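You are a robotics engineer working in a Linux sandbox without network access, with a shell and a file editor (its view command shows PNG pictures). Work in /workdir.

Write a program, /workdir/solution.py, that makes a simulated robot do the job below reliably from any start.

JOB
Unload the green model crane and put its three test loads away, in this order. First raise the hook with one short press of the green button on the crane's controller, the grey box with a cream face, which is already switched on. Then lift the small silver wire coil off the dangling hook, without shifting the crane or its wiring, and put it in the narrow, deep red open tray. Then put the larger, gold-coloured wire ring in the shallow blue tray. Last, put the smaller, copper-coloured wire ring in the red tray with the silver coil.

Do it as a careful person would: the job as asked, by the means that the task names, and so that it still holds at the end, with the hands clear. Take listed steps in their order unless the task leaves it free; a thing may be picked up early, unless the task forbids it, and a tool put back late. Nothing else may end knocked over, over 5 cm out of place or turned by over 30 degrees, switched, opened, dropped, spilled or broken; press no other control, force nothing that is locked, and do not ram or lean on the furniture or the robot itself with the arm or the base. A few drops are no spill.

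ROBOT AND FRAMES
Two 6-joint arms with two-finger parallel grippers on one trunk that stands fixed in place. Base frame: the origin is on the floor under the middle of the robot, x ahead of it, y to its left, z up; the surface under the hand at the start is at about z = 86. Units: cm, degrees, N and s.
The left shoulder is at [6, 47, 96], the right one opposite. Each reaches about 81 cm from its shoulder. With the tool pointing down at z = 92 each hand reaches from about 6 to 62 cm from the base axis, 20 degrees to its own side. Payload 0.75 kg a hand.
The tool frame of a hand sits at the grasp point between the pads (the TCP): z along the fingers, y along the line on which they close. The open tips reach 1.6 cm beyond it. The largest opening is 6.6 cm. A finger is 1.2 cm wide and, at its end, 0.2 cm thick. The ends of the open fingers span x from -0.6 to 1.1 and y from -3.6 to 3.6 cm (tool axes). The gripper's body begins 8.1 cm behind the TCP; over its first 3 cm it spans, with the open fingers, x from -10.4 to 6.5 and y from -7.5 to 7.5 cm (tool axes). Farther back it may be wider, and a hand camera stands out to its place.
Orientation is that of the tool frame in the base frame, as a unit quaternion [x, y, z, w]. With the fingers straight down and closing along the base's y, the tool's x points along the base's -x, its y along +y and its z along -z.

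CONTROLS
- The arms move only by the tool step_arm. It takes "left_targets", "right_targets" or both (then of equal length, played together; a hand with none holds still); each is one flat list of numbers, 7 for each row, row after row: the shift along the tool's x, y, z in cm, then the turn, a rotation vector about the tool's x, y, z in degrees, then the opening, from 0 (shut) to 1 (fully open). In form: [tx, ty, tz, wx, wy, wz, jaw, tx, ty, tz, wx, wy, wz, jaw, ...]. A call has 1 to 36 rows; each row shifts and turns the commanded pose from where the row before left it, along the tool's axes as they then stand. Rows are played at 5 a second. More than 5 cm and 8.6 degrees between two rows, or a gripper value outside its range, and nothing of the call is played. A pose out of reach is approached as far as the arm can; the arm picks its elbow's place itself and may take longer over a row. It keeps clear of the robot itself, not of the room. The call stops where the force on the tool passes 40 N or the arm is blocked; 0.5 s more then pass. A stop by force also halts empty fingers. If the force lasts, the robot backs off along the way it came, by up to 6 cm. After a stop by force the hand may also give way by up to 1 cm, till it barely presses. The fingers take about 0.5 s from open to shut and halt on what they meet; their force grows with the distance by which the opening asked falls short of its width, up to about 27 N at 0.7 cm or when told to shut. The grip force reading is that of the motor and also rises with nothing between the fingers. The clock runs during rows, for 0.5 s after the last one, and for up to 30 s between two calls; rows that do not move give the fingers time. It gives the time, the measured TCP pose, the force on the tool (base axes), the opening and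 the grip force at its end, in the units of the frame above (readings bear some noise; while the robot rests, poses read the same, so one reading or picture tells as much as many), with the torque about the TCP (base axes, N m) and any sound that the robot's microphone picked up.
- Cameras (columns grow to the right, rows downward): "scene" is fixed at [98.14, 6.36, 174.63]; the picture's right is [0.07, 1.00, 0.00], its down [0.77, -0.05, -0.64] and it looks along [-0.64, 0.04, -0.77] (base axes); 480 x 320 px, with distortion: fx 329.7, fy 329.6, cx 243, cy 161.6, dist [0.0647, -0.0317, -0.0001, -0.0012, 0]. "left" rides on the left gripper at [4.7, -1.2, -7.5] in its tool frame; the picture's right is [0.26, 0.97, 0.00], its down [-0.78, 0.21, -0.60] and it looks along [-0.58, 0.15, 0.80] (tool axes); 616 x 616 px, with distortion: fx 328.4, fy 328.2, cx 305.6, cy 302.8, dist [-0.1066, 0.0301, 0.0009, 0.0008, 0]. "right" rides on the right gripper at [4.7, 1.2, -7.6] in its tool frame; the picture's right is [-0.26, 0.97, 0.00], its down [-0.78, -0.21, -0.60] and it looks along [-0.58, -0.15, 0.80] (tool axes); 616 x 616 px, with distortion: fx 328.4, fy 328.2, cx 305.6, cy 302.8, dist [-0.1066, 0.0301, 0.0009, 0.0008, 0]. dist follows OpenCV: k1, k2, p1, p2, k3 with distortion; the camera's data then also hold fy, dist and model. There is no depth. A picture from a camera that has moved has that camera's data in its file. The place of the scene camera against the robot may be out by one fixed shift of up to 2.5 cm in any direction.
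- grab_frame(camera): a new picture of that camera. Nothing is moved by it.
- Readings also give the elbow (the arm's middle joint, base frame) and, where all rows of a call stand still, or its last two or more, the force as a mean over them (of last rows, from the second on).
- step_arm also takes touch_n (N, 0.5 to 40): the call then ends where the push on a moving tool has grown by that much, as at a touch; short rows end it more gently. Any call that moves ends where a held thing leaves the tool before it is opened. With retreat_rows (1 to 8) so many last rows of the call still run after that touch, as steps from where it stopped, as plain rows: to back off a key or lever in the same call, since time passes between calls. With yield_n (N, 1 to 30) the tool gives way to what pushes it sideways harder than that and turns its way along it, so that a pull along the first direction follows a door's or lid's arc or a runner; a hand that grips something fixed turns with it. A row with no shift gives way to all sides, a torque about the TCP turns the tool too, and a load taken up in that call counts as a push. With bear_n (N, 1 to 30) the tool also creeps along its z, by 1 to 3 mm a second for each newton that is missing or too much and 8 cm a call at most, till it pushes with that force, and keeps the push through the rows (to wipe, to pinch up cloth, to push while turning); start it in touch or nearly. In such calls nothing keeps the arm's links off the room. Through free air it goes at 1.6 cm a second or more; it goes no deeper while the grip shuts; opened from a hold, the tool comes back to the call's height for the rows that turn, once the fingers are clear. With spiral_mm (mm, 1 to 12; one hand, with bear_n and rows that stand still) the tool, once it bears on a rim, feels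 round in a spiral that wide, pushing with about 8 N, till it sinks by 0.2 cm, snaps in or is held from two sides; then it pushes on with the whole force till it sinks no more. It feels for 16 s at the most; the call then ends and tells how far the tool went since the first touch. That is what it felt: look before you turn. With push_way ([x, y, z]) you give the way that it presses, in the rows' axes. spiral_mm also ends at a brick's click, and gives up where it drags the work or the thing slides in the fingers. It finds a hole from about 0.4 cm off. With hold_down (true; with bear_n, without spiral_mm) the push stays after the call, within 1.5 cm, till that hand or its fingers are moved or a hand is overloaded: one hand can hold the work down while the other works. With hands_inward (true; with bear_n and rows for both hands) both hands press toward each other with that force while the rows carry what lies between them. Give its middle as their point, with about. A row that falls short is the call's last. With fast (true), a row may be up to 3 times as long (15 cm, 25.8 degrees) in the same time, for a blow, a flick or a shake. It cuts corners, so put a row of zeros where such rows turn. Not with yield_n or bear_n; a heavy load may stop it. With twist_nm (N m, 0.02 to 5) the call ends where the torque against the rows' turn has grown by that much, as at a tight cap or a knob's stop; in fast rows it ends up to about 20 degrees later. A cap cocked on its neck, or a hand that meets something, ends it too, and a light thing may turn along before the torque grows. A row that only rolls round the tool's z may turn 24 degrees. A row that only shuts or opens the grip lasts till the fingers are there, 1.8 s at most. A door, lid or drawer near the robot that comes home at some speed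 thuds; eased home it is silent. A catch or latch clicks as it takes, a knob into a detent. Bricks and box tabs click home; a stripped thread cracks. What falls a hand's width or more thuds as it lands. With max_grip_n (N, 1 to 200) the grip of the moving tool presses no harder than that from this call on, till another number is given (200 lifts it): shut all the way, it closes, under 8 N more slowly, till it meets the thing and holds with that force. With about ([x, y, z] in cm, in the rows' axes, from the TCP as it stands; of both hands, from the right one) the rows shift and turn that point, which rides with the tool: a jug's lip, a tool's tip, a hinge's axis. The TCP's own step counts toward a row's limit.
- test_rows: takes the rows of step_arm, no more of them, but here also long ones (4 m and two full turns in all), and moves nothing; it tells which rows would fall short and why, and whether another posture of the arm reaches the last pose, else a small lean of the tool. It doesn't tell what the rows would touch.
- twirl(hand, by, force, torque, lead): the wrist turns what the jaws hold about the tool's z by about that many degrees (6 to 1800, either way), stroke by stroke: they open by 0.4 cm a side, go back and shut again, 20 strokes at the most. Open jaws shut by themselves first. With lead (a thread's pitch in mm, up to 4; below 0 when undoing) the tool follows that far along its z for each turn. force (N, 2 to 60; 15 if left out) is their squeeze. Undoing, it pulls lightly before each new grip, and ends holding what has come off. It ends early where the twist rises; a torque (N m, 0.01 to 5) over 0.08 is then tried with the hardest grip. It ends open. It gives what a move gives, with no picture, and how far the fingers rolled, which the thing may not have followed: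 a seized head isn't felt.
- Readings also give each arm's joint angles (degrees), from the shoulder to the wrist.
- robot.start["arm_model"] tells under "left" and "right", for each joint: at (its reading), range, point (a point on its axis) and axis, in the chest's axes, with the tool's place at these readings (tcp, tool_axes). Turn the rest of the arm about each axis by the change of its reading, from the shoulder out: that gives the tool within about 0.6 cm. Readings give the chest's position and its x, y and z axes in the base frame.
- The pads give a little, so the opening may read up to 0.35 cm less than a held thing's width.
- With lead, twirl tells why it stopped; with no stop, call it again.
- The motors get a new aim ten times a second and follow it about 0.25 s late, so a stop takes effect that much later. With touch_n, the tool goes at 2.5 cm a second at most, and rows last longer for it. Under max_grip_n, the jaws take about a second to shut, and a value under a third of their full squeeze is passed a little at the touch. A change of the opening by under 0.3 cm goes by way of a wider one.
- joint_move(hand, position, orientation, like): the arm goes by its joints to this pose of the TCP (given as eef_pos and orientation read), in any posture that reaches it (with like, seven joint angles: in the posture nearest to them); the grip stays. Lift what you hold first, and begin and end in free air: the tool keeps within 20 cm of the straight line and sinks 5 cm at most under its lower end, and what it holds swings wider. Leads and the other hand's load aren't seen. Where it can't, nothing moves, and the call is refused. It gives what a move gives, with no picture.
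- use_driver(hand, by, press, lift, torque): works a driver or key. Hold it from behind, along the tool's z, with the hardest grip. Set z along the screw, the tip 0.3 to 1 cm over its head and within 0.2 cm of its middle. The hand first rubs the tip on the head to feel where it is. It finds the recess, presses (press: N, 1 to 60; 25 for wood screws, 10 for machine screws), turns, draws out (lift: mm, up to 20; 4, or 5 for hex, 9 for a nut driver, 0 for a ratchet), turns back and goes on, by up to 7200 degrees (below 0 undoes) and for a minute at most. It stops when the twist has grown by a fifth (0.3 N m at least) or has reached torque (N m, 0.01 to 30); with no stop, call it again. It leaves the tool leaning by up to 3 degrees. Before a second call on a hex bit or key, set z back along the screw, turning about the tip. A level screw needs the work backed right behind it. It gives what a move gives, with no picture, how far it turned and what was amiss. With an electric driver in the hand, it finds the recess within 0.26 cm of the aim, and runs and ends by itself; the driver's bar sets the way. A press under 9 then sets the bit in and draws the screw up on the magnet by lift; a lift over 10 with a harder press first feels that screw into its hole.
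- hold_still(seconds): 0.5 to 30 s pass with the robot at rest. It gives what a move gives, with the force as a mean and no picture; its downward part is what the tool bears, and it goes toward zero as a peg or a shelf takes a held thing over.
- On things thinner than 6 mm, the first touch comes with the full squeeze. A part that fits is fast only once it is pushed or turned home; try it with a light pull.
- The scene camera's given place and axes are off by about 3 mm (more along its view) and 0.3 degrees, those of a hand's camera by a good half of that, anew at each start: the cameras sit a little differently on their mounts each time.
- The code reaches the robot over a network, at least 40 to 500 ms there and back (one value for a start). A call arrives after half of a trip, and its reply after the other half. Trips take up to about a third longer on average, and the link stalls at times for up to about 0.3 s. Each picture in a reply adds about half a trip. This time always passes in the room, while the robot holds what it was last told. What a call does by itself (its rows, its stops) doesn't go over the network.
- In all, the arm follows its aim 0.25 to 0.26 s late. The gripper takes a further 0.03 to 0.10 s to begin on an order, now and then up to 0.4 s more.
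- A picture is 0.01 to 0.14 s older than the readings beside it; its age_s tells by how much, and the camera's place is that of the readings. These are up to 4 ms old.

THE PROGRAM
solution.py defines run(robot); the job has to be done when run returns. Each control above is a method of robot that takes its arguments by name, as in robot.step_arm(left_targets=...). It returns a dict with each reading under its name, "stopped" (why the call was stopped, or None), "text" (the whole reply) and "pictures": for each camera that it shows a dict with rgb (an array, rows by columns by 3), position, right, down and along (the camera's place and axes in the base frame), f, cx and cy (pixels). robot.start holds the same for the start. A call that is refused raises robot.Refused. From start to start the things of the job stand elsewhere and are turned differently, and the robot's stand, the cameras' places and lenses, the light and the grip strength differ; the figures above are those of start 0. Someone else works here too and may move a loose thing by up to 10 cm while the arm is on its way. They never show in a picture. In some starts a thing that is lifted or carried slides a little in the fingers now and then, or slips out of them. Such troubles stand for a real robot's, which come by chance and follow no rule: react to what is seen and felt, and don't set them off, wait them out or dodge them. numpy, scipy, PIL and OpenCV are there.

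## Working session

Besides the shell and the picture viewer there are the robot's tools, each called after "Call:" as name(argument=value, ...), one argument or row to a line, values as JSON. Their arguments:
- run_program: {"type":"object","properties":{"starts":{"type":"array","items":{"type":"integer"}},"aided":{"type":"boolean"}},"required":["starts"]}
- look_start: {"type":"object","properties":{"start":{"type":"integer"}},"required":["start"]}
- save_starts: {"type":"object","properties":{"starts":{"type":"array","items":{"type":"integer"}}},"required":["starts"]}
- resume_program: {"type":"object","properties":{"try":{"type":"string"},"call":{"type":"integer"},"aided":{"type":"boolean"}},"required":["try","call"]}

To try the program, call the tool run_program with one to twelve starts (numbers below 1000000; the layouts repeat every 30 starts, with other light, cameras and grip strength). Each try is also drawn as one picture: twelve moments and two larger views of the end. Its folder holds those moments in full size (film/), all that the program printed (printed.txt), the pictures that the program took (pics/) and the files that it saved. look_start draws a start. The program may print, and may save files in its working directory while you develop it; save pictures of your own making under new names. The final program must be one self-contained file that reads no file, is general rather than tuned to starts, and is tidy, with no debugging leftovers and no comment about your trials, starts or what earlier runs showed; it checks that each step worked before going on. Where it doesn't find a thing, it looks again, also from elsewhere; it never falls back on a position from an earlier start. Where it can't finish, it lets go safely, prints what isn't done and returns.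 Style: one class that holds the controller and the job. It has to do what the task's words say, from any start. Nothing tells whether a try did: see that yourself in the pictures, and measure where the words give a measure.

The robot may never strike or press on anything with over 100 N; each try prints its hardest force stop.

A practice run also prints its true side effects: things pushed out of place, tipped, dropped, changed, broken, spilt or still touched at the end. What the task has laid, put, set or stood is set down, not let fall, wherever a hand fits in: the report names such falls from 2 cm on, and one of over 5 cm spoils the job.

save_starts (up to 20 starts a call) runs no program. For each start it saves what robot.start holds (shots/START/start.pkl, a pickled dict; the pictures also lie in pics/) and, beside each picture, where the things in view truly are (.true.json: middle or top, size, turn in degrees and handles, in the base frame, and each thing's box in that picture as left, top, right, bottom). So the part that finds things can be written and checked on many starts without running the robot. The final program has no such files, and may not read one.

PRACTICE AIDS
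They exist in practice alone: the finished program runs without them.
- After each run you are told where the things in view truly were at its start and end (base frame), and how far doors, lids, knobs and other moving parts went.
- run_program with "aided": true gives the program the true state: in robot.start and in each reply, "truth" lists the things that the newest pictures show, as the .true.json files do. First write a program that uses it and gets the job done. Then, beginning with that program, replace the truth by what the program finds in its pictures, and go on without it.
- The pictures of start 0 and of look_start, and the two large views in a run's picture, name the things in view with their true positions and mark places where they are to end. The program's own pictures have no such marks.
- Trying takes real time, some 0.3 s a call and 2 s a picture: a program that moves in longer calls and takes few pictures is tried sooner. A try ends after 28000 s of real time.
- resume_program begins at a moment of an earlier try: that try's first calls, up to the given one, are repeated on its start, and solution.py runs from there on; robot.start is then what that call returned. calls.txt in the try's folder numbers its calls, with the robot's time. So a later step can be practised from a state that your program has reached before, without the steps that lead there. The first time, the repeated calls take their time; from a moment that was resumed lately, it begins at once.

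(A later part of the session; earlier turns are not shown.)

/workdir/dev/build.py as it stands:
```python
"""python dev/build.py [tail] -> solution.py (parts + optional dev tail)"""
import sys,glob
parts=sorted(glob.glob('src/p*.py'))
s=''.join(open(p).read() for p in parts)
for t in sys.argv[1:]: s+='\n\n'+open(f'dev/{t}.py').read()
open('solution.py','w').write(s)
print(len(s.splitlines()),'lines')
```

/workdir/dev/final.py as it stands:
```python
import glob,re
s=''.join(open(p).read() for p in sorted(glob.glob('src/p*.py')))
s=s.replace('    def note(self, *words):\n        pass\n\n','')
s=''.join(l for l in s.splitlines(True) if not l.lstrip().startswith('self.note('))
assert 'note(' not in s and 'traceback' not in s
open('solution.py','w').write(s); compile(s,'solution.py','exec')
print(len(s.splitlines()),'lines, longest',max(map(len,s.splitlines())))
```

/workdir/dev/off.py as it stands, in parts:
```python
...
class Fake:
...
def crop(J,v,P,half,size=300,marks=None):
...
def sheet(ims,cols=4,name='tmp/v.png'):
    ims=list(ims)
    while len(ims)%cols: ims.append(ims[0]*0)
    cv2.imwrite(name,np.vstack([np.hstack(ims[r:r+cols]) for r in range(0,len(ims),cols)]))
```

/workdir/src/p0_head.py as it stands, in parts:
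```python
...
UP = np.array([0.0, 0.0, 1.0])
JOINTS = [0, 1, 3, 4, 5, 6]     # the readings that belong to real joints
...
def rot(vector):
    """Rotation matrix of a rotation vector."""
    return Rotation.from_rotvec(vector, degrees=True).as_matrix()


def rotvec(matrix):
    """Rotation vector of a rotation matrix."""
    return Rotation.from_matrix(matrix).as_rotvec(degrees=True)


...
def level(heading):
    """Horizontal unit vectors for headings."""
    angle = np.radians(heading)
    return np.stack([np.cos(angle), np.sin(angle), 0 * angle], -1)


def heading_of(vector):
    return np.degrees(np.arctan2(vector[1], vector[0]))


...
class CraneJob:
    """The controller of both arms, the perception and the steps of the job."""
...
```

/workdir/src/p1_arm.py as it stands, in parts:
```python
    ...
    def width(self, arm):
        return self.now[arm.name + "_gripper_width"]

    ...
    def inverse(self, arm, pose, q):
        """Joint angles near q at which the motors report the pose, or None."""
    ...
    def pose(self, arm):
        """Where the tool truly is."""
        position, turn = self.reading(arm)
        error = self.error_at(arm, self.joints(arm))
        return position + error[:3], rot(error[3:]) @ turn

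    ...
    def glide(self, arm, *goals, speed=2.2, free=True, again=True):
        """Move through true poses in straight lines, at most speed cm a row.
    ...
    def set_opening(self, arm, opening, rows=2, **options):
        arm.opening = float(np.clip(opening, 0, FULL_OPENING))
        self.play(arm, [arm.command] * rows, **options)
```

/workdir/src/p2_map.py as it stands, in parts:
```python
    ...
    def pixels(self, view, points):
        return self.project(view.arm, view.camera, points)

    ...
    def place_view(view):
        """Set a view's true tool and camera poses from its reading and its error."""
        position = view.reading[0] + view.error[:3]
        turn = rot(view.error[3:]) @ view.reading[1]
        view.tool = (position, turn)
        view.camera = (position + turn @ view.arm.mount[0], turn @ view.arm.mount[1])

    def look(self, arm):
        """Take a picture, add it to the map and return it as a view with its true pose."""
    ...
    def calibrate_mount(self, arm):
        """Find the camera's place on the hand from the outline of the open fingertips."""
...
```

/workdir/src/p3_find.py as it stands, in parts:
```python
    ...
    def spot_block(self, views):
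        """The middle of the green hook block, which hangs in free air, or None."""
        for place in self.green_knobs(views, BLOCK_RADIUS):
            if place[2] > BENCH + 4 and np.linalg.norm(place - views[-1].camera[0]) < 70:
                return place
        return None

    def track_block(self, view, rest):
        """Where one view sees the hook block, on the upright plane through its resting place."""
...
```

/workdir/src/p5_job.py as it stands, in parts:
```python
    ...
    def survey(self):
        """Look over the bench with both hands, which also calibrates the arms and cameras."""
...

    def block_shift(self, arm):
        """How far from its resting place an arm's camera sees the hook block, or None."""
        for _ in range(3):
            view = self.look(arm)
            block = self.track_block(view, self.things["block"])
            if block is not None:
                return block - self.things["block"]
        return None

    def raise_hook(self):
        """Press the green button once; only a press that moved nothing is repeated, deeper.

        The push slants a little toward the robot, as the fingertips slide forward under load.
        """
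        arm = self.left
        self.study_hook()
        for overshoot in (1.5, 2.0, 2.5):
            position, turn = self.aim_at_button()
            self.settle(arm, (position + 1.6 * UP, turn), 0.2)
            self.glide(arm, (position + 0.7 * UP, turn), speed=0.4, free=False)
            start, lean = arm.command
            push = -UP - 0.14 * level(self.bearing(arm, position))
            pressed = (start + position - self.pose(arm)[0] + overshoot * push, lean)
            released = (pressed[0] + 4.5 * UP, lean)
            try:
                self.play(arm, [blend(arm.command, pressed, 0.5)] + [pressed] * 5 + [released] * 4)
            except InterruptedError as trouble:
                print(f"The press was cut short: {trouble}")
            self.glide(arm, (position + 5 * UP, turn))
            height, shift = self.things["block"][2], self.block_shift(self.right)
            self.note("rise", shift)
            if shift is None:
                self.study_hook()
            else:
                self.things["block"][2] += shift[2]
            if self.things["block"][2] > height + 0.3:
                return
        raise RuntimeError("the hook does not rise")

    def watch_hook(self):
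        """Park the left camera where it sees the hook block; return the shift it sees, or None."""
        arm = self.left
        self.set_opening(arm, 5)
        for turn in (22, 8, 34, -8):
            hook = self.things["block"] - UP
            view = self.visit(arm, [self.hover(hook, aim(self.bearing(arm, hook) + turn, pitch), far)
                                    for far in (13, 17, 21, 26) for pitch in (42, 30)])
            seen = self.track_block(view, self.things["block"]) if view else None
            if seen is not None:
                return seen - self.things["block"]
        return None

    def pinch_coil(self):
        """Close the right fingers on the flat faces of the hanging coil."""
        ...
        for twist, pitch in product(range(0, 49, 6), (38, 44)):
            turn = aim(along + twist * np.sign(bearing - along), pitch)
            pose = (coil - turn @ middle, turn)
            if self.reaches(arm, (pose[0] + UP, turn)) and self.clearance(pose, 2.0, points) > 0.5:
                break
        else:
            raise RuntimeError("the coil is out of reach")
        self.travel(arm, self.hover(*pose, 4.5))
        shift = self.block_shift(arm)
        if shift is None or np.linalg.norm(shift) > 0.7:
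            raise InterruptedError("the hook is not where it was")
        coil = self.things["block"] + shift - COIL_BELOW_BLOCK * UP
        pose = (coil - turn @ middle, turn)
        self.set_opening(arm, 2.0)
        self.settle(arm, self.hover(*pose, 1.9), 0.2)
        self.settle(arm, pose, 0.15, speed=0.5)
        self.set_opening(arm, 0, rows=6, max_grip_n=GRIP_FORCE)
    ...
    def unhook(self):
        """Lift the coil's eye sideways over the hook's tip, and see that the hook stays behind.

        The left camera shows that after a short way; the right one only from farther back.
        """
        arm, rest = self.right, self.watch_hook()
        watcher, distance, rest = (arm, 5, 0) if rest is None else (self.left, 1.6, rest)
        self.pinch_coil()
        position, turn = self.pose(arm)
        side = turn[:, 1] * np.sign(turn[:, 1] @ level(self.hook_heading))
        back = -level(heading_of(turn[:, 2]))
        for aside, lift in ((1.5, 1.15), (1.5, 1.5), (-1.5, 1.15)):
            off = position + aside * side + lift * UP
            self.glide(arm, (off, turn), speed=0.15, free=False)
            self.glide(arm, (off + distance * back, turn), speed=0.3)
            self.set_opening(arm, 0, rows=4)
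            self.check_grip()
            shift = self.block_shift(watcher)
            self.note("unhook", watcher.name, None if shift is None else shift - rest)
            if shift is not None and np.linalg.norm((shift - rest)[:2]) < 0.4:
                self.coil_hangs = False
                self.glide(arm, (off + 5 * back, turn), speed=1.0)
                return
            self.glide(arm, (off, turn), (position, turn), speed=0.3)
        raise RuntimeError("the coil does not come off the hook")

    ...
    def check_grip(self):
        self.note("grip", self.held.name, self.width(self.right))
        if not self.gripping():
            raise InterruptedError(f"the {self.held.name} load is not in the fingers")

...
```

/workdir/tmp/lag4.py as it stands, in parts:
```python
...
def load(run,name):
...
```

```bash
cd /workdir; python dev/final.py; cat runs/032_start174/notes.txt | head -12; cat dev/off.py; grep -h " unhook " runs/01[3-9]*/notes.txt runs/02[01]*/notes.txt | awk '{$1="";$2="";$3="";print}' | tr -d '[]' | awk '{print $1, sqrt($2*$2+$3*$3)}' | sort -k2 -n | tail -8
```

```text
1447 lines, longest 107
62 15 hook [57.56  0.15 93.75] 152.0
88 19 rise [ 0.02 -0.02  1.7 ]
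88 19 PRINT Done: raise the hook
107 21 pinch [ 0.14 -0.    1.53]
107 21 grip silver 0.28
116 21 grip silver 0.28
116 22 unhook left [0.04 0.12 0.15]
124 22 release 0.04 [31.42 14.11 88.73] [  36.49   13.92 -105.23]
131 22 grip silver 0.28
131 23 tray red [ 31.35  14.22 224.7 ] [ 31.35  14.32 224.39]
138 23 grip silver 0.28
138 23 release at [ 0.05  0.07 -0.09]
import sys,pickle,time,glob,json
exec(''.join(open(p).read() for p in sorted(glob.glob('src/p*.py'))))
np.set_printoptions(suppress=True,linewidth=170,precision=2)
def truth(st):
    T={}
    for f in glob.glob(f'shots/{st%30}/pics/*.true.json'):
        for t in json.load(open(f))['things']: T[t['name']]=t
    return T
class Fake:
    def grab_frame(s,camera): return s.cur['reply']
def replay(run,upto=None,cal=(5,10),cb=None):
    L=pickle.load(open(f'runs/{run}/log.pkl','rb'));f=Fake();f.start=pickle.load(open(f'runs/{run}/start.pkl','rb'))
    J=CraneJob(f);J.all=[]
    for i,l in enumerate(L[:upto]):
        if l['cam']=='scene': continue
        f.cur=l;J.now=l['last'];arm=getattr(J,l['cam'])
        for a in (J.left,J.right): a.opening=J.width(a)
        J.held=l.get('held');J.things=l.get('things',J.things)
        v=J.look(arm);v.held=J.held;v.things=J.things;v.truth={t['name']:t for t in l['reply'].get('truth',[])};v.tag=l['tag'];J.all.append(v)
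        if i in cal: J.calibrate_mount(arm)
        if cb: cb(J,i,v)
    return J
def crop(J,v,P,half,size=300,marks=None):
    d=P-v.camera[0];dist=np.linalg.norm(d);d/=dist
    r=np.cross(d,UP);r/=np.linalg.norm(r);u=np.cross(r,d)
    g=np.linspace(-half,half,size)
    pts=P+g[None,:,None]*r-g[:,None,None]*u
    px=J.pixels(v,pts).astype(np.float32)
    im=cv2.remap(v.colour,px[...,0],px[...,1],cv2.INTER_CUBIC)
    im=np.clip(im*220,0,255).astype(np.uint8)[:,:,::-1].copy()
    cv2.putText(im,f'{v.number} {getattr(v,"tag","")} d{dist:.0f} h{heading_of(d):.0f} p{np.degrees(np.arcsin(-d[2])):.0f}',(3,14),0,0.45,(0,0,255),1)
    for m in ([] if marks is None else marks):
        e=m-v.camera[0];e=e/(e@d)*dist
        cv2.circle(im,(int(size/2+e@r/half*size/2),int(size/2-e@u/half*size/2)),1,(0,255,255),-1)
    return im
def sheet(ims,cols=4,name='tmp/v.png'):
    ims=list(ims)
    while len(ims)%cols: ims.append(ims[0]*0)
    cv2.imwrite(name,np.vstack([np.hstack(ims[r:r+cols]) for r in range(0,len(ims),cols)]))
-0.03 0.13
left 0.139284
left 0.221359
left 0.37
-0.1 0.375899
left 0.509215
left 0.515461
left 0.632456
```

```bash
cd /workdir; grep " unhook " runs/01[3-9]*/notes.txt runs/02[01]*/notes.txt | sed 's/\/notes.txt:[0-9]* [0-9]* unhook//; s/runs\///; s/  */ /g; s/start//' | awk '{s=$0; gsub(/[][]/,"",$0); n=NF; if (sqrt($(n-2)^2+$(n-1)^2)>0.18) print s}'; sed -n 118,215p src/p2_map.py; sed -n 150,183p src/p3_find.py; cat runs/031_start174/pics/064_left.json | tr -d ' \n' | cut -c1-700
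```

```text
014_66 [-0.1 -0.18 -0.33]
015_65 left [-0.17 -0.48 -0.18]
015_65 left [0.12 0.35 0.04]
015_81 left [-0.16 -0.49 -0.09]
015_85 left [-0.2 -0.6 -0.18]
016_91 left [-0.07 -0.21 -0.2 ]
            if min(len(view.spots), len(other.spots)) < 10:
                continue
            gaps = 2 - 2 * view.looks @ other.looks.T
            best, two = gaps.argmin(1), np.partition(gaps, 1, axis=1)
            mine = np.arange(len(best))
            good = (gaps.argmin(0)[best] == mine) & (two[:, 0] < 0.64 * two[:, 1])
            self.matches[view.number, other.number] = (mine[good], best[good])
        earlier = [(other, other.camera) for other in self.views]
        self.views.append(view)
        young = sum(other.arm is view.arm for other in self.views) < 6
        stages = [(80, (50, 36, 25, 17, 12)), (20, (8, 5, 3, 2)), (5, (3, 2)), (1.5, (1, 1))]
        for gate, scales in stages if young else stages[2:]:
            self.adjust(gate, scales)
        self.carry_things(earlier)

    def carry_things(self, earlier):
        """Shift the things found so far as an adjustment has shifted the views nearest to them."""
        for name, place in self.things.items():
            point = place if name == "block" else np.r_[place[:2], BENCH]
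            nearest = sorted(earlier, key=lambda item: np.linalg.norm(item[1][0] - point))[:4]
            point = np.mean([view.camera[0] + view.camera[1] @ turn.T @ (point - position)
                             for view, (position, turn) in nearest], axis=0)
            self.things[name] = point if name == "block" else np.r_[point[:2], place[2]]

    def tracks(self, gate):
        """Chain the matches that agree with the poses within gate pixels into bench points.

        Returns for each observation its view, its point and its ray, and the points.
        """
        index = {view.number: k for k, view in enumerate(self.views)}
        first = np.r_[0, np.cumsum([len(view.spots) for view in self.views])]
        owner = np.repeat(np.arange(len(self.views)), np.diff(first))
        places = np.array([view.camera[0] for view in self.views])
        rays = np.vstack([view.spots @ view.camera[1].T for view in self.views])
        rays /= np.linalg.norm(rays, axis=1)[:, None]
        links = [np.c_[first[index[a]] + i, first[index[b]] + j]
                 for (a, b), (i, j) in self.matches.items() if a in index and b in index]
        a, b = np.vstack(links + [np.zeros((0, 2), int)]).T
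        normal = np.cross(places[owner[a]] - places[owner[b]], rays[a] + rays[b])
        miss = np.abs((normal * (rays[a] - rays[b])).sum(1)) / np.linalg.norm(normal, axis=1)
        keep = miss * self.right.lens[0, 0] < gate
        graph = coo_matrix((np.ones(keep.sum()), (a[keep], b[keep])), (len(rays),) * 2)
        count, point = connected_components(graph, directed=False)
        across = np.eye(3) - rays[:, :, None] * rays[:, None, :]
        matrix, side = np.zeros((count, 3, 3)), np.zeros((count, 3))
        np.add.at(matrix, point, across)
        np.add.at(side, point, np.einsum("nij,nj->ni", across, places[owner]))
        points = np.linalg.solve(matrix + 1e-9 * np.eye(3), side[..., None])[..., 0]
        sound = np.linalg.eigvalsh(matrix)[:, 0] > 5e-4
        depth = ((points[point] - places[owner]) * rays).sum(1)
        sound[point[(depth < 5) | (depth > 300)]] = False
        use = sound[point]
        spots = np.vstack([view.spots for view in self.views])
        return owner[use], (np.cumsum(sound) - 1)[point[use]], spots[use, :2], points[sound]

    @staticmethod
    def on_bench(points, sure):
        """Which of the sure points lie in the plane of the bench top."""
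        near = np.flatnonzero(sure & (np.abs(points[:, 2] - BENCH) < 3))
        chosen = np.zeros(len(points), bool)
        if len(near) < 12:
            return chosen
        ground = np.c_[points[near, :2] - points[near, :2].mean(0), np.ones(len(near))]
        trios = np.random.default_rng(0).integers(len(near), size=(1500, 3))
        planes = (np.linalg.pinv(ground[trios]) @ points[near, 2][trios][..., None])[..., 0]
        planes = np.vstack([[0, 0, BENCH], planes[np.hypot(planes[:, 0], planes[:, 1]) < 0.06]])
        heights = points[near, 2] - planes @ ground.T
        support = np.exp(-(heights / 0.1) ** 2).sum(1) - 0.5 * (heights < -0.25).sum(1)
        chosen[near[np.abs(heights[support.argmax()]) < 0.14]] = True
        return chosen

    def error_prior(self):
        """Inverse covariance of all views' errors; the two arms are independent."""
        basis, q = np.vstack([v.basis for v in self.views]), np.array([v.q for v in self.views])
        right = np.repeat([view.arm is self.right for view in self.views], 6)
        covariance = self.error_covariance(basis, q, basis, q) * (right[:, None] == right)
        noise = np.tile(np.repeat([0.02, 0.05], 3), len(q)) ** 2
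        return np.linalg.inv(covariance + np.diag(noise)), basis, q, right

    def adjust(self, gate, scales):
        """Bundle adjustment of the views' errors and the points, with a shrinking outlier scale."""
        owner, point, spots, points = self.tracks(gate)
        if len(points) < 10:
            return
        prior, basis, q, right = self.error_prior()
        focal, views, count = self.right.lens[0, 0], self.views, len(points)
        for scale in scales:
            places, turns = (np.array([view.camera[k] for view in views])[owner] for k in (0, 1))
            tools = np.array([view.tool[0] for view in views])[owner]
            local = np.einsum("nji,nj->ni", turns, points[point] - places)
            depth = np.maximum(local[:, 2:], 1)
            miss = focal * (local[:, :2] / depth - spots)
            weight = (1 + (miss ** 2).sum(1) / scale ** 2) ** -2 / max(0.5, scale / 3) ** 2
            lens = np.concatenate([np.tile(np.eye(2), (len(miss), 1, 1)),
                                   -(local[:, :2] / depth)[..., None]], 2)
            by_point = (focal / depth)[..., None] * lens @ turns.transpose(0, 2, 1)
            by_view = np.concatenate([-by_point, np.radians(by_point @ skew(points[point] - tools))], 2)
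            both = np.concatenate([by_point, by_view, miss[..., None]], 2)
                    "n,nij,nj->i", weights[use], across[use], origins[use]))
                distance = np.maximum(((place - origins) * rays).sum(1), 1e-3)
                miss = np.linalg.norm(np.einsum("nij,nj->ni", across, place - origins), axis=1)
                use = np.flatnonzero((miss < 0.08 + 0.006 * distance)
                                     & (np.abs(angles * distance / radius - 1) < 0.35))
                weights = (20 / distance) ** 2
            if len(set(owners[use])) >= min(3, len(views)) and set(pair) <= set(use):
                found.append((weights[use].sum(), place))
        return [place for _, place in sorted(found, key=lambda item: -item[0])]

    def colour_around(self, views, place, radius):
        """The median colour on a level circle."""
        points = place + radius * level(np.arange(0, 360, 20))
        colours = []
        for view in views:
            columns, rows = self.pixels(view, points[self.seen(view, points)]).T.astype(int)
            colours.append(view.colour[rows, columns])
        return np.median(np.vstack(colours), axis=0)

    def spot_button(self, views):
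        """The middle of the top of the green button that stands on a cream face, or None."""
        for place in self.green_knobs(views, BUTTON_RADIUS):
            r, g, b = self.colour_around(views, place - UP * BUTTON_HEIGHT / 2, 1.4)
            if place[2] > BENCH + 2 and g > 0.5 and r > max(g - 0.04, b + 0.02):
                return place + UP * BUTTON_HEIGHT / 2
        return None

    def spot_block(self, views):
        """The middle of the green hook block, which hangs in free air, or None."""
        for place in self.green_knobs(views, BLOCK_RADIUS):
            if place[2] > BENCH + 4 and np.linalg.norm(place - views[-1].camera[0]) < 70:
                return place
        return None

{"position":[37.88,3.2,100.02],"right":[0.2825,0.947,-0.1532],"down":[-0.0914,0.1856,0.9784],"along":[0.9549,-0.2623,0.1389],"f":328.4,"cx":305.6,"cy":302.8,"fy":328.2,"dist":[-0.1066,0.0301,0.0009,0.0008,0],"model":"radial","age_s":0.02}
```

```bash
cd /workdir; cat > tmp/r174.py <<'E'
exec(open('dev/off.py').read())
import copy
L=pickle.load(open('runs/032_start174/log.pkl','rb'));f=Fake();f.start=pickle.load(open('runs/032_start174/start.pkl','rb'))
J=CraneJob(f);M={a.name:a.mount for a in (J.left,J.right)}
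P=[p for p in sorted(glob.glob('runs/031_start174/pics/*.png')) if not p.split('/')[-1].startswith('000')]
V=[]
for i,p in enumerate(P):
    l=L[min(i,21)];cam=p.split('_')[-1][:-4];assert cam==l['cam']
    j=json.load(open(p[:-3]+'json'));C=rot(rotvec(np.stack([j[k] for k in('right','down','along')],1)))
    T=C@M[cam][1].T;pos=j['position']-T@M[cam][0]
    now=dict(l['last']);now[cam+'_eef_pos']=pos;now[cam+'_orientation']=Rotation.from_matrix(T).as_quat()
    arm=getattr(J,cam);q=J.inverse(arm,(pos,T),np.array(now[cam+'_joint angles'])[JOINTS]);a=np.zeros(7);a[JOINTS]=q;now[cam+'_joint angles']=a
    J.now=now;f.cur=dict(reply=dict(pictures={cam:dict(rgb=cv2.imread(p)[:,:,::-1].copy())}))
    for a in (J.left,J.right): a.opening=J.width(a)
    v=J.look(arm);V.append(v)
    if i in (5,10): J.calibrate_mount(arm)
    if i==14: J.things['block']=J.spot_block(V[11:15])
    if i==18: J.things['block'][2]=J.track_block(v,J.things['block'])[2]
    if i>=18:
        t=J.track_block(v,J.things['block'])
        print(p[-13:],'cam',v.camera[0],'err',v.error,'block',J.things['block'],'shift',t-J.things['block'],len(v.spots),'px',J.pixels(v,t))
B=J.things['block']
sheet([crop(J,v,B+[0,0,0],5,330,[B]) for v in V[19:20]+V[21:]])
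E
python tmp/r174.py
```

```text
060_right.png cam [ 44.66 -11.61 100.25] err [-0.52  0.19  0.27 -0.64 -3.39  2.23] block [56.94 -0.61 95.39] shift [ 0. -0.  0.] 689 px [307.04 231.04]
/064_left.png cam [ 38.99   4.53 100.35] err [ 0.75  2.17 -0.15 -1.85  2.89  3.78] block [57.07 -0.41 95.47] shift [0.07 0.26 0.23] 620 px [310.24 186.44]
066_right.png cam [ 50.03 -11.92  97.83] err [-0.15  0.48  0.01 -1.15 -3.55  0.7 ] block [57.2  -0.1  95.47] shift [ 0.   -0.    0.04] 679 px [313.66 259.18]
/077_left.png cam [ 39.3    4.29 100.58] err [ 1.07  2.1  -0.26 -1.41  2.75  4.18] block [57.23 -0.14 95.48] shift [0.01 0.03 0.17] 422 px [312.61 178.44]
/084_left.png cam [ 39.38   4.25 100.53] err [ 1.17  2.1  -0.35 -1.27  2.68  4.34] block [57.25 -0.09 95.46] shift [0.02 0.06 0.12] 375 px [313.46 177.75]
/090_left.png cam [ 39.4    4.23 100.51] err [ 1.16  2.09 -0.36 -1.31  2.63  4.42] block [57.27 -0.08 95.48] shift [0.01 0.06 0.1 ] 379 px [313.58 177.32]
```

View /workdir/tmp/v.png

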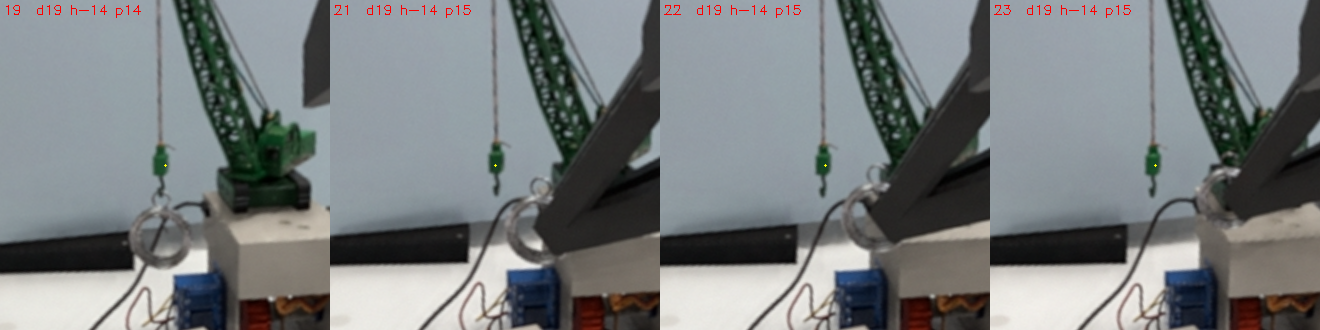

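```bash
cd /workdir; grep -n "def place_view" -A8 src/p2_map.py; python - <<'E'
p='src/p5_job.py'; s=open(p).read()
def sub(a,b):
    global s
    assert s.count(a)==1,a
    s=s.replace(a,b)
sub('''        """Park the left camera where it sees the hook block; return the shift it sees, or None."""''',
    '''        """Park the left camera where it sees the hook block; return that view, or None."""''')
sub('''            seen = self.track_block(view, self.things["block"]) if view else None
            if seen is not None:
                return seen - self.things["block"]
        return None
''','''            if view and self.track_block(view, self.things["block"]) is not None:
                return view
        return None

    def hook_is_free(self, before):
        """Whether the hook block hangs at its resting place, or swings through it.

        With an earlier view of the parked left camera, that view shows the resting place. It
        takes the new view's error, so that the map's drift between the two drops out.
        """
        for _ in range(4):
            self.set_opening(self.right, 0)
            self.check_grip()
            view = self.look(self.left if before else self.right)
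            rest = self.things["block"]
            block = self.track_block(view, rest)
            if before:
                before.error = view.error.copy()
                self.place_view(before)
                rest = self.track_block(before, rest)
            self.note("unhook", view.arm.name, None if block is None or rest is None else block - rest)
            if block is not None and rest is not None and np.linalg.norm((block - rest)[:2]) < 0.4:
                return True
        return False
''')
sub('''        arm, rest = self.right, self.watch_hook()
        watcher, distance, rest = (arm, 5, 0) if rest is None else (self.left, 1.6, rest)
''','''        arm, before = self.right, self.watch_hook()
''')
sub('''            self.glide(arm, (off + distance * back, turn), speed=0.3)
            self.set_opening(arm, 0, rows=4)
            self.check_grip()
            shift = self.block_shift(watcher)
            self.note("unhook", watcher.name, None if shift is None else shift - rest)
            if shift is not None and np.linalg.norm((shift - rest)[:2]) < 0.4:
''','''            self.glide(arm, (off + (1.6 if before else 5) * back, turn), speed=0.3)
            if self.hook_is_free(before):
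''')
sub('''raise RuntimeError("the coil does not come off the hook")''','''raise InterruptedError("the coil does not come off the hook")''')
sub('''    def block_shift(self, arm):
        """How far from its resting place an arm's camera sees the hook block, or None."""
        for _ in range(3):
            view = self.look(arm)
''','''    def block_shift(self):
        """How far from its resting place the right camera sees the hook block, or None."""
        for _ in range(3):
            view = self.look(self.right)
''')
sub("self.block_shift(self.right)","self.block_shift()")
sub("self.block_shift(arm)","self.block_shift()")
open(p,'w').write(s)
E
cat > dev/ex12.py <<'E'
def run(robot):
    J = CraneJob(robot); f = open('notes.txt', 'w')
    def note(*w):
        if w[0] in ('unhook', 'try'): print(*[np.round(x, 2) if isinstance(x, np.ndarray) else x for x in w], end=' | ', file=f, flush=True)
    J.note = note
    J.survey(); J.raise_hook()
    arm, before = J.right, J.watch_hook()
    J.pinch_coil()
    position, turn = J.pose(arm)
    side = turn[:, 1] * np.sign(turn[:, 1] @ level(J.hook_heading))
    back = -level(heading_of(turn[:, 2]))
    for aside, lift in ((-0.8, 0.1), (0.5, 0.0), (1.5, 1.15)):
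        off = position + aside * side + lift * UP
        J.glide(arm, (off, turn), speed=0.15, free=False)
        J.glide(arm, (off + (1.6 if before else 5) * back, turn), speed=0.3)
        free = J.hook_is_free(before)
        print('\n =>', aside, lift, free, file=f, flush=True)
        if free: break
        J.glide(arm, (off, turn), (position, turn), speed=0.3)
E
python dev/build.py ex12
```

```text
77:    def place_view(view):
78-        """Set a view's true tool and camera poses from its reading and its error."""
79-        position = view.reading[0] + view.error[:3]
80-        turn = rot(view.error[3:]) @ view.reading[1]
81-        view.tool = (position, turn)
82-        view.camera = (position + turn @ view.arm.mount[0], turn @ view.arm.mount[1])
83-
84-    def look(self, arm):
85-        """Take a picture, add it to the map and return it as a view with its true pose."""
1500 lines
```

Call:
run_program(
  starts=[174,177,161,92],
)

```text
start 174: the program ran to its end; ended at 151 s after 82 calls; force stops 0; side effects: solder coil is still touched; picture: runs/033_start174/film.png
truly, at the start (base frame, cm): hook up button middle [49.2, 20.0, 90.3], slid to -0.0 (shut 0.0, open 0.3); solder coil middle [57.3, -0.5, 91.7], turned -118.0 degrees; small red tray middle [31.6, 14.1, 87.0], turned 134.0 degrees; brass wire coil middle [37.7, -17.0, 86.2], turned -90.0 degrees; blue load tray middle [35.9, -12.8, 86.4], turned -175.0 degrees; copper wire coil middle [42.7, -7.0, 86.2], turned -90.0 degrees; hook down button middle [49.2, 17.0, 90.3], slid to -0.0 (shut 0.0, open 0.3); hoist line middle [57.3, -0.5, 96.3], slid to 0.0 (shut -4.4, open 6.9); swing right button middle [49.2, 24.4, 90.3], slid to -0.0 (shut 0.0, open 0.3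); speed dial middle [52.7, 17.5, 90.7], turned to -0.0 degrees (shut -60.0, open 60.0); crane hook middle [57.3, -0.5, 93.7], turned to -0.0 degrees (shut -100.0, open 100.0); steel rule middle [57.3, -11.7, 86.0], turned -77.0 degrees; swing left button middle [49.2, 27.4, 90.3], slid to -0.0 (shut 0.0, open 0.3); connector box middle [55.2, -0.9, 88.0], turned -85.0 degrees; crane controller middle [50.8, 22.2, 88.0], turned -90.0 degrees; control cable middle [51.7, 7.3, 86.3]
truly, at the end (base frame, cm): hook up button middle [49.2, 20.0, 90.3], slid to -0.0 (shut 0.0, open 0.3); solder coil middle [55.2, -1.2, 94.3], turned -117.0 degrees; small red tray middle [31.6, 14.1, 87.0], turned 134.0 degrees; brass wire coil middle [37.7, -17.0, 86.2], turned -90.0 degrees; blue load tray middle [35.9, -12.8, 86.4], turned -175.0 degrees; copper wire coil middle [42.7, -7.0, 86.2], turned -90.0 degrees; crane hook middle [57.3, -0.6, 95.4], turned to 6.0 degrees (shut -100.0, open 100.0); hoist line middle [57.3, -0.6, 98.0], slid to -1.71 (shut -4.4, open 6.9); hoist line middle [57.3, -0.6, 98.8], slid to -1.14 (shut -3.0, open 4.6); hoist line middle [57.3, -0.6, 99.7], slid to -0.57 (shut -1.5, open 2.4); hoist line middle [57.3, -0.5, 100.5], turned to 0.2 degrees (shut -80.0, open 80.0); connector box middle [55.2, -0.9, 88.0], turned -85.0 degrees; crane boom middle [62.0, -5.3, 95.2], turned to 0.2 degrees (shut 0.0, open 360.0); dark red supply wire middle [59.9, -0.6, 88.7]; red wire middle [57.5, 1.9, 87.9]; servo lead middle [61.4, -0.2, 89.3]
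truly, parts that move: hook up button slides from 0 (shut) to 3 (open) mm: -0 at the start, -0 to -0 on the way, -0 at the end; hook down button slides from 0 (shut) to 3 (open) mm: -0 at the start, -0 to -0 on the way, -0 at the end; hoist line slides from -44 (shut) to 69 (open) mm: 0 at the start, -17.1 to 0 on the way, -17.1 at the end; swing right button slides from 0 (shut) to 3 (open) mm: -0 at the start, -0 to -0 on the way, -0 at the end; speed dial turns from -60 (shut) to 60 (open) degrees: -0 at the start, -0 to -0 on the way, -0 at the end; crane hook turns from -100 (shut) to 100 (open) degrees: -0 at the start, -4.7 to 6 on the way, 6 at the end; swing left button slides from 0 (shut) to 3 (open) mm: -0 at the start, -0 to -0 on the way, -0 at the end; crane power switch turns from -12 (shut) to 12 (open) degrees: 12 at the start, 12 to 12 on the way, 12 at the end

start 177: the program ran to its end; ended at 143 s after 82 calls; force stops 0; side effects: solder coil is still touched; picture: runs/033_start177/film.png
truly, at the start (base frame, cm): hook up button middle [59.2, 10.0, 90.3], slid to -0.0 (shut 0.0, open 0.3); solder coil middle [67.3, -10.5, 91.7], turned -118.0 degrees; small red tray middle [43.9, -0.3, 87.0], turned -173.0 degrees; brass wire coil middle [47.7, -27.0, 86.2], turned -90.0 degrees; blue load tray middle [42.5, -19.1, 86.4], turned -115.0 degrees; copper wire coil middle [52.7, -17.0, 86.2], turned -90.0 degrees; blue shop towel middle [42.3, 56.3, 86.1]; crane controller plug middle [60.3, 64.0, 90.3], turned -90.0 degrees; crane controller cord middle [56.7, 45.1, 87.0]; hoist line middle [67.3, -10.5, 96.3], slid to 0.0 (shut -4.4, open 6.9); crane hook middle [67.3, -10.5, 93.7], turned to -0.0 degrees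 (shut -100.0, open 100.0); connector box middle [65.2, -10.9, 88.0], turned -85.0 degrees; steel rule middle [67.3, -21.7, 86.0], turned -77.0 degrees; control cable middle [61.7, -2.7, 86.3]; crane boom middle [72.0, -15.4, 95.2], turned to -0.0 degrees (shut 0.0, open 360.0); driver board middle [67.2, -8.1, 87.0], turned -90.0 degrees
truly, at the end (base frame, cm): hook up button middle [59.2, 10.0, 90.3], slid to -0.0 (shut 0.0, open 0.3); solder coil middle [65.2, -11.2, 94.2], turned -117.0 degrees; small red tray middle [43.9, -0.3, 87.0], turned -173.0 degrees; brass wire coil middle [47.7, -27.0, 86.2], turned -90.0 degrees; blue load tray middle [42.5, -19.1, 86.4], turned -115.0 degrees; copper wire coil middle [52.7, -17.0, 86.2], turned -90.0 degrees; crane hook middle [67.3, -10.7, 95.3], turned to 2.1 degrees (shut -100.0, open 100.0); hoist line middle [67.3, -10.7, 97.9], slid to -1.61 (shut -4.4, open 6.9); hoist line middle [67.3, -10.7, 98.7], slid to -1.07 (shut -3.0, open 4.6); hoist line middle [67.2, -10.7, 99.7], slid to -0.54 (shut -1.5, open 2.4); hoist line middle [67.2, -10.6, 100.5], turned to -0.0 degrees (shut -80.0, open 80.0); connector box middle [65.2, -10.9, 88.0], turned -85.0 degrees; crane boom middle [72.1, -15.3, 95.2], turned to 0.3 degrees (shut 0.0, open 360.0); dark red supply wire middle [69.9, -10.6, 88.7]; red wire middle [67.5, -8.1, 87.9]; servo lead middle [71.4, -10.2, 89.3]
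truly, parts that move: hook up button slides from 0 (shut) to 3 (open) mm: -0 at the start, -0 to -0 on the way, -0 at the end; hoist line slides from -44 (shut) to 69 (open) mm: 0 at the start, -16.1 to 0 on the way, -16.1 at the end; crane hook turns from -100 (shut) to 100 (open) degrees: -0 at the start, -5.5 to 4.8 on the way, 2.1 at the end; crane boom turns from 0 (shut) to 360 (open) degrees: -0 at the start, -0 to 0.3 on the way, 0.3 at the end; swing left button slides from 0 (shut) to 3 (open) mm: -0 at the start, -0 to -0 on the way, -0 at the end; swing right button slides from 0 (shut) to 3 (open) mm: -0 at the start, -0 to -0 on the way, -0 at the end; crane power switch turns from -12 (shut) to 12 (open) degrees: 12 at the start, 12 to 12 on the way, 12 at the end; hook down button slides from 0 (shut) to 3 (open) mm: -0 at the start, -0 to -0 on the way, -0 at the end

start 161: the program ran to its end; ended at 138 s after 84 calls; force stops 0; side effects: solder coil is still touched; picture: runs/033_start161/film.png
truly, at the start (base frame, cm): hook up button middle [54.2, 15.0, 90.3], slid to -0.0 (shut 0.0, open 0.3); solder coil middle [62.3, -5.5, 91.7], turned -118.0 degrees; small red tray middle [47.0, 2.0, 87.0], turned -86.0 degrees; brass wire coil middle [42.7, -22.0, 86.2], turned -90.0 degrees; blue load tray middle [38.9, -16.8, 86.4], turned 152.0 degrees; copper wire coil middle [47.7, -12.0, 86.2], turned -90.0 degrees; blue shop towel middle [37.3, 61.3, 86.1]; crane controller plug middle [55.3, 69.0, 90.3], turned -90.0 degrees; crane controller cord middle [51.7, 50.1, 87.0]; hoist line middle [62.3, -5.5, 96.3], slid to 0.0 (shut -4.4, open 6.9); crane hook middle [62.3, -5.5, 93.7], turned to -0.0 degrees (shut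 -100.0, open 100.0); connector box middle [60.2, -5.9, 88.0], turned -85.0 degrees; steel rule middle [62.3, -16.7, 86.0], turned -77.0 degrees; control cable middle [56.7, 2.3, 86.3]; crane boom middle [67.0, -10.4, 95.2], turned to -0.0 degrees (shut 0.0, open 360.0); soldering iron rest middle [67.1, 54.0, 88.3], turned -90.0 degrees
truly, at the end (base frame, cm): hook up button middle [54.2, 15.0, 90.3], slid to -0.0 (shut 0.0, open 0.3); solder coil middle [60.3, -6.4, 93.8], turned -115.0 degrees; small red tray middle [47.0, 2.0, 87.0], turned -86.0 degrees; blue load tray middle [38.9, -16.8, 86.4], turned 152.0 degrees; crane hook middle [62.0, -5.8, 95.4], turned to -0.3 degrees (shut -100.0, open 100.0); hoist line middle [62.0, -5.8, 97.9], slid to -1.64 (shut -4.4, open 6.9); hoist line middle [62.0, -5.8, 98.8], slid to -1.09 (shut -3.0, open 4.6); hoist line middle [62.0, -5.8, 99.7], slid to -0.55 (shut -1.5, open 2.4); connector box middle [60.2, -5.9, 88.0], turned -85.0 degrees; hoist line middle [62.0, -5.8, 100.5], turned to 0.4 degrees (shut -80.0, open 80.0); crane boom middle [67.0, -10.4, 95.2], turned to 3.0 degrees (shut 0.0, open 360.0); dark red supply wire middle [64.9, -5.6, 88.7]; red wire middle [62.5, -3.1, 87.9]; servo lead middle [66.4, -5.2, 89.3]; model crane middle [66.4, -12.0, 89.8], turned -89.0 degrees; driver board middle [62.2, -3.1, 87.0], turned -90.0 degrees
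truly, parts that move: hook up button slides from 0 (shut) to 3 (open) mm: -0 at the start, -0 to -0 on the way, -0 at the end; hoist line slides from -44 (shut) to 69 (open) mm: 0 at the start, -16.4 to 0 on the way, -16.4 at the end; crane hook turns from -100 (shut) to 100 (open) degrees: -0 at the start, -5.3 to 4.6 on the way, -0.3 at the end; crane boom turns from 0 (shut) to 360 (open) degrees: -0 at the start, -0 to 3 on the way, 3 at the end; swing left button slides from 0 (shut) to 3 (open) mm: -0 at the start, -0 to -0 on the way, -0 at the end; swing right button slides from 0 (shut) to 3 (open) mm: -0 at the start, -0 to -0 on the way, -0 at the end; crane power switch turns from -12 (shut) to 12 (open) degrees: 12 at the start, 12 to 12 on the way, 12 at the end; hook down button slides from 0 (shut) to 3 (open) mm: -0 at the start, -0 to -0 on the way, -0 at the end

start 92: the program ran to its end; ended at 170 s after 83 calls; force stops 0; side effects: solder coil is still touched; picture: runs/033_start92/film.png
truly, at the start (base frame, cm): hook up button middle [54.2, 5.0, 90.3], slid to -0.0 (shut 0.0, open 0.3); solder coil middle [62.3, -15.5, 91.7], turned -118.0 degrees; small red tray middle [33.5, -7.6, 87.0], turned 10.0 degrees; brass wire coil middle [42.7, -32.0, 86.2], turned -90.0 degrees; blue load tray middle [42.5, -12.6, 86.4], turned 114.0 degrees; copper wire coil middle [47.7, -22.0, 86.2], turned -90.0 degrees; crane controller plug middle [55.3, 59.0, 90.3], turned -90.0 degrees; blue shop towel middle [37.3, 51.3, 86.1]; crane controller cord middle [51.7, 40.1, 87.0]; steel rule middle [62.3, -26.7, 86.0], turned -77.0 degrees; connector box middle [60.2, -15.9, 88.0], turned -85.0 degrees; crane boom middle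 [67.0, -20.4, 95.2], turned to -0.0 degrees (shut 0.0, open 360.0); model crane middle [66.4, -22.0, 89.8], turned -90.0 degrees; slewing gear middle [66.2, -20.1, 88.1], turned to -0.0 degrees (shut 0.0, open 360.0); control cable middle [56.7, -7.7, 86.3]; driver board middle [62.2, -13.1, 87.0], turned -90.0 degrees
truly, at the end (base frame, cm): hook up button middle [54.2, 5.0, 90.3], slid to -0.0 (shut 0.0, open 0.3); solder coil middle [60.2, -16.3, 94.5], turned -117.0 degrees; small red tray middle [33.5, -7.6, 87.0], turned 10.0 degrees; blue load tray middle [42.5, -12.6, 86.4], turned 114.0 degrees; crane hook middle [62.2, -15.4, 95.4], turned to 1.8 degrees (shut -100.0, open 100.0); hoist line middle [62.2, -15.5, 97.9], slid to -1.64 (shut -4.4, open 6.9); hoist line middle [62.2, -15.5, 98.8], slid to -1.09 (shut -3.0, open 4.6); hoist line middle [62.2, -15.5, 99.7], slid to -0.55 (shut -1.5, open 2.4); hoist line middle [62.3, -15.5, 100.5], turned to -0.1 degrees (shut -80.0, open 80.0); connector box middle [60.2, -15.9, 88.0], turned -85.0 degrees; crane boom middle [66.9, -20.4, 95.2], turned to 0.4 degrees (shut 0.0, open 360.0); dark red supply wire middle [64.9, -15.6, 88.7]; red wire middle [62.5, -13.1, 87.9]; servo lead middle [66.4, -15.3, 89.3]; model crane middle [66.4, -22.0, 89.8], turned -90.0 degrees; driver board middle [62.2, -13.1, 87.0], turned -90.0 degrees
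truly, parts that move: hook up button slides from 0 (shut) to 3 (open) mm: -0 at the start, -0 to -0 on the way, -0 at the end; crane boom turns from 0 (shut) to 360 (open) degrees: -0 at the start, -0 to 0.4 on the way, 0.4 at the end; slewing gear turns from 0 (shut) to 360 (open) degrees: -0 at the start, -0 to -0 on the way, -0 at the end; hook down button slides from 0 (shut) to 3 (open) mm: -0 at the start, -0 to -0 on the way, -0 at the end; swing left button slides from 0 (shut) to 3 (open) mm: -0 at the start, -0 to -0 on the way, -0 at the end; hoist line slides from -44 (shut) to 69 (open) mm: 0 at the start, -16.4 to 0 on the way, -16.4 at the end; crane hook turns from -100 (shut) to 100 (open) degrees: -0 at the start, -4.6 to 2.7 on the way, 1.8 at the end; swing right button slides from 0 (shut) to 3 (open) mm: -0 at the start, -0 to -0 on the way, -0 at the end
```

```bash
cd /workdir; python dev/final.py; for d in runs/033*; do echo == $d; sed 's/unhook left//g' $d/notes.txt; done
```

```text
1462 lines, longest 107
== runs/033_start161
 None |  None |  None |  None | 
 => -0.8 0.1 False
 None |  None |  None |  None | 
 => 0.5 0.0 False
 [-0.12 -0.35 -0.06] | 
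 => 1.5 1.15 True
== runs/033_start174
 None |  None |  [-0.3  -0.98  0.21] |  [-0.29 -0.96  0.21] | 
 => -0.8 0.1 False
 None |  None |  None |  None | 
 => 0.5 0.0 False
 [-0.04 -0.12  0.05] | 
 => 1.5 1.15 True
== runs/033_start177
 None |  None |  None |  None | 
 => -0.8 0.1 False
 None |  None |  None |  None | 
 => 0.5 0.0 False
 [-0.06 -0.18  0.04] | 
 => 1.5 1.15 True
== runs/033_start92
 None |  None |  None |  None | 
 => -0.8 0.1 False
 None |  None |  None |  None | 
 => 0.5 0.0 False
 [-0.01 -0.03  0.02] | 
 => 1.5 1.15 True
```

```bash
cd /workdir; ls; ls src dev tmp | head -150; grep -n "def hook_is_free" -A45 src/p5_job.py
```

```text
dev
pics
runs
shots
solution.py
src
start0
tmp
dev:
build.py
cam.py
ed.py
ex1.py
ex10.py
ex11.py
ex12.py
ex2.py
ex3.py
ex4.py
ex5.py
ex6.py
ex7.py
ex8.py
ex9.py
exlib.py
final.py
kin.py
mover.py
off.py
rec.py
sfm.py
slip.py

src:
p0_head.py
p1_arm.py
p2_map.py
p3_find.py
p4_plan.py
p5_job.py

tmp:
017_start94.pkl
017_start95.pkl
017_start97.pkl
017_start98.pkl
017_start99.pkl
019_start97.pkl
020_start111.pkl
020_start93.pkl
a.py
a.txt
a1.py
a10.py
a11.py
a12.py
a13.py
a14.py
a15.py
a16.py
a17.py
a18.py
a2.py
a3.py
a4.py
a5.py
a6.py
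a7.py
a8.py
a9.py
all0.png
all1.png
b.py
b.txt
c.py
clicks.py
col.py
d.py
e.py
e1.py
e2.py
e3.py
e4.py
e5.py
e6.py
e7.py
ends.py
f.py
final_v1.py
final_v2.py
g.py
gp.py
h.py
h2.py
held.py
hk.py
hk7.py
lag.py
lag2.py
lag3.py
lag4.py
lagrows.npy
moved.py
mv.py
o.txt
picks.py
pr.py
press.py
r174.py
s0.png
s0c.png
seq.pkl
sheet.py
state.pkl
sum.py
t1.py
t2.py
t3.py
t4.py
t5.py
t6.py
t7.py
t8.py
t9.py
v.png
194:    def hook_is_free(self, before):
195-        """Whether the hook block hangs at its resting place, or swings through it.
196-
197-        With an earlier view of the parked left camera, that view shows the resting place. It
198-        takes the new view's error, so that the map's drift between the two drops out.
199-        """
200-        for _ in range(4):
201-            self.set_opening(self.right, 0)
202-            self.check_grip()
203-            view = self.look(self.left if before else self.right)
204-            rest = self.things["block"]
205-            block = self.track_block(view, rest)
206-            if before:
207-                before.error = view.error.copy()
208-                self.place_view(before)
209-                rest = self.track_block(before, rest)
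210-            self.note("unhook", view.arm.name, None if block is None or rest is None else block - rest)
211-            if block is not None and rest is not None and np.linalg.norm((block - rest)[:2]) < 0.4:
212-                return True
213-        return False
214-
215-    def pinch_coil(self):
216-        """Close the right fingers on the flat faces of the hanging coil."""
217-        arm, points = self.right, self.obstacles(self.right, but="block")
218-        coil = self.things["block"] - COIL_BELOW_BLOCK * UP
219-        middle = np.array([0.03, 0, TIP_Z - 0.1])
220-        bearing = self.bearing(arm, coil)
221-        along = bearing + wrap(2 * (self.hook_heading + 90 - bearing)) / 2
222-        for twist, pitch in product(range(0, 49, 6), (38, 44)):
223-            turn = aim(along + twist * np.sign(bearing - along), pitch)
224-            pose = (coil - turn @ middle, turn)
225-            if self.reaches(arm, (pose[0] + UP, turn)) and self.clearance(pose, 2.0, points) > 0.5:
226-                break
227-        else:
228-            raise RuntimeError("the coil is out of reach")
229-        self.travel(arm, self.hover(*pose, 4.5))
230-        shift = self.block_shift()
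231-        if shift is None or np.linalg.norm(shift) > 0.7:
232-            raise InterruptedError("the hook is not where it was")
233-        coil = self.things["block"] + shift - COIL_BELOW_BLOCK * UP
234-        pose = (coil - turn @ middle, turn)
235-        self.set_opening(arm, 2.0)
236-        self.settle(arm, self.hover(*pose, 1.9), 0.2)
237-        self.settle(arm, pose, 0.15, speed=0.5)
238-        self.set_opening(arm, 0, rows=6, max_grip_n=GRIP_FORCE)
239-        position, turn = self.pose(arm)
```

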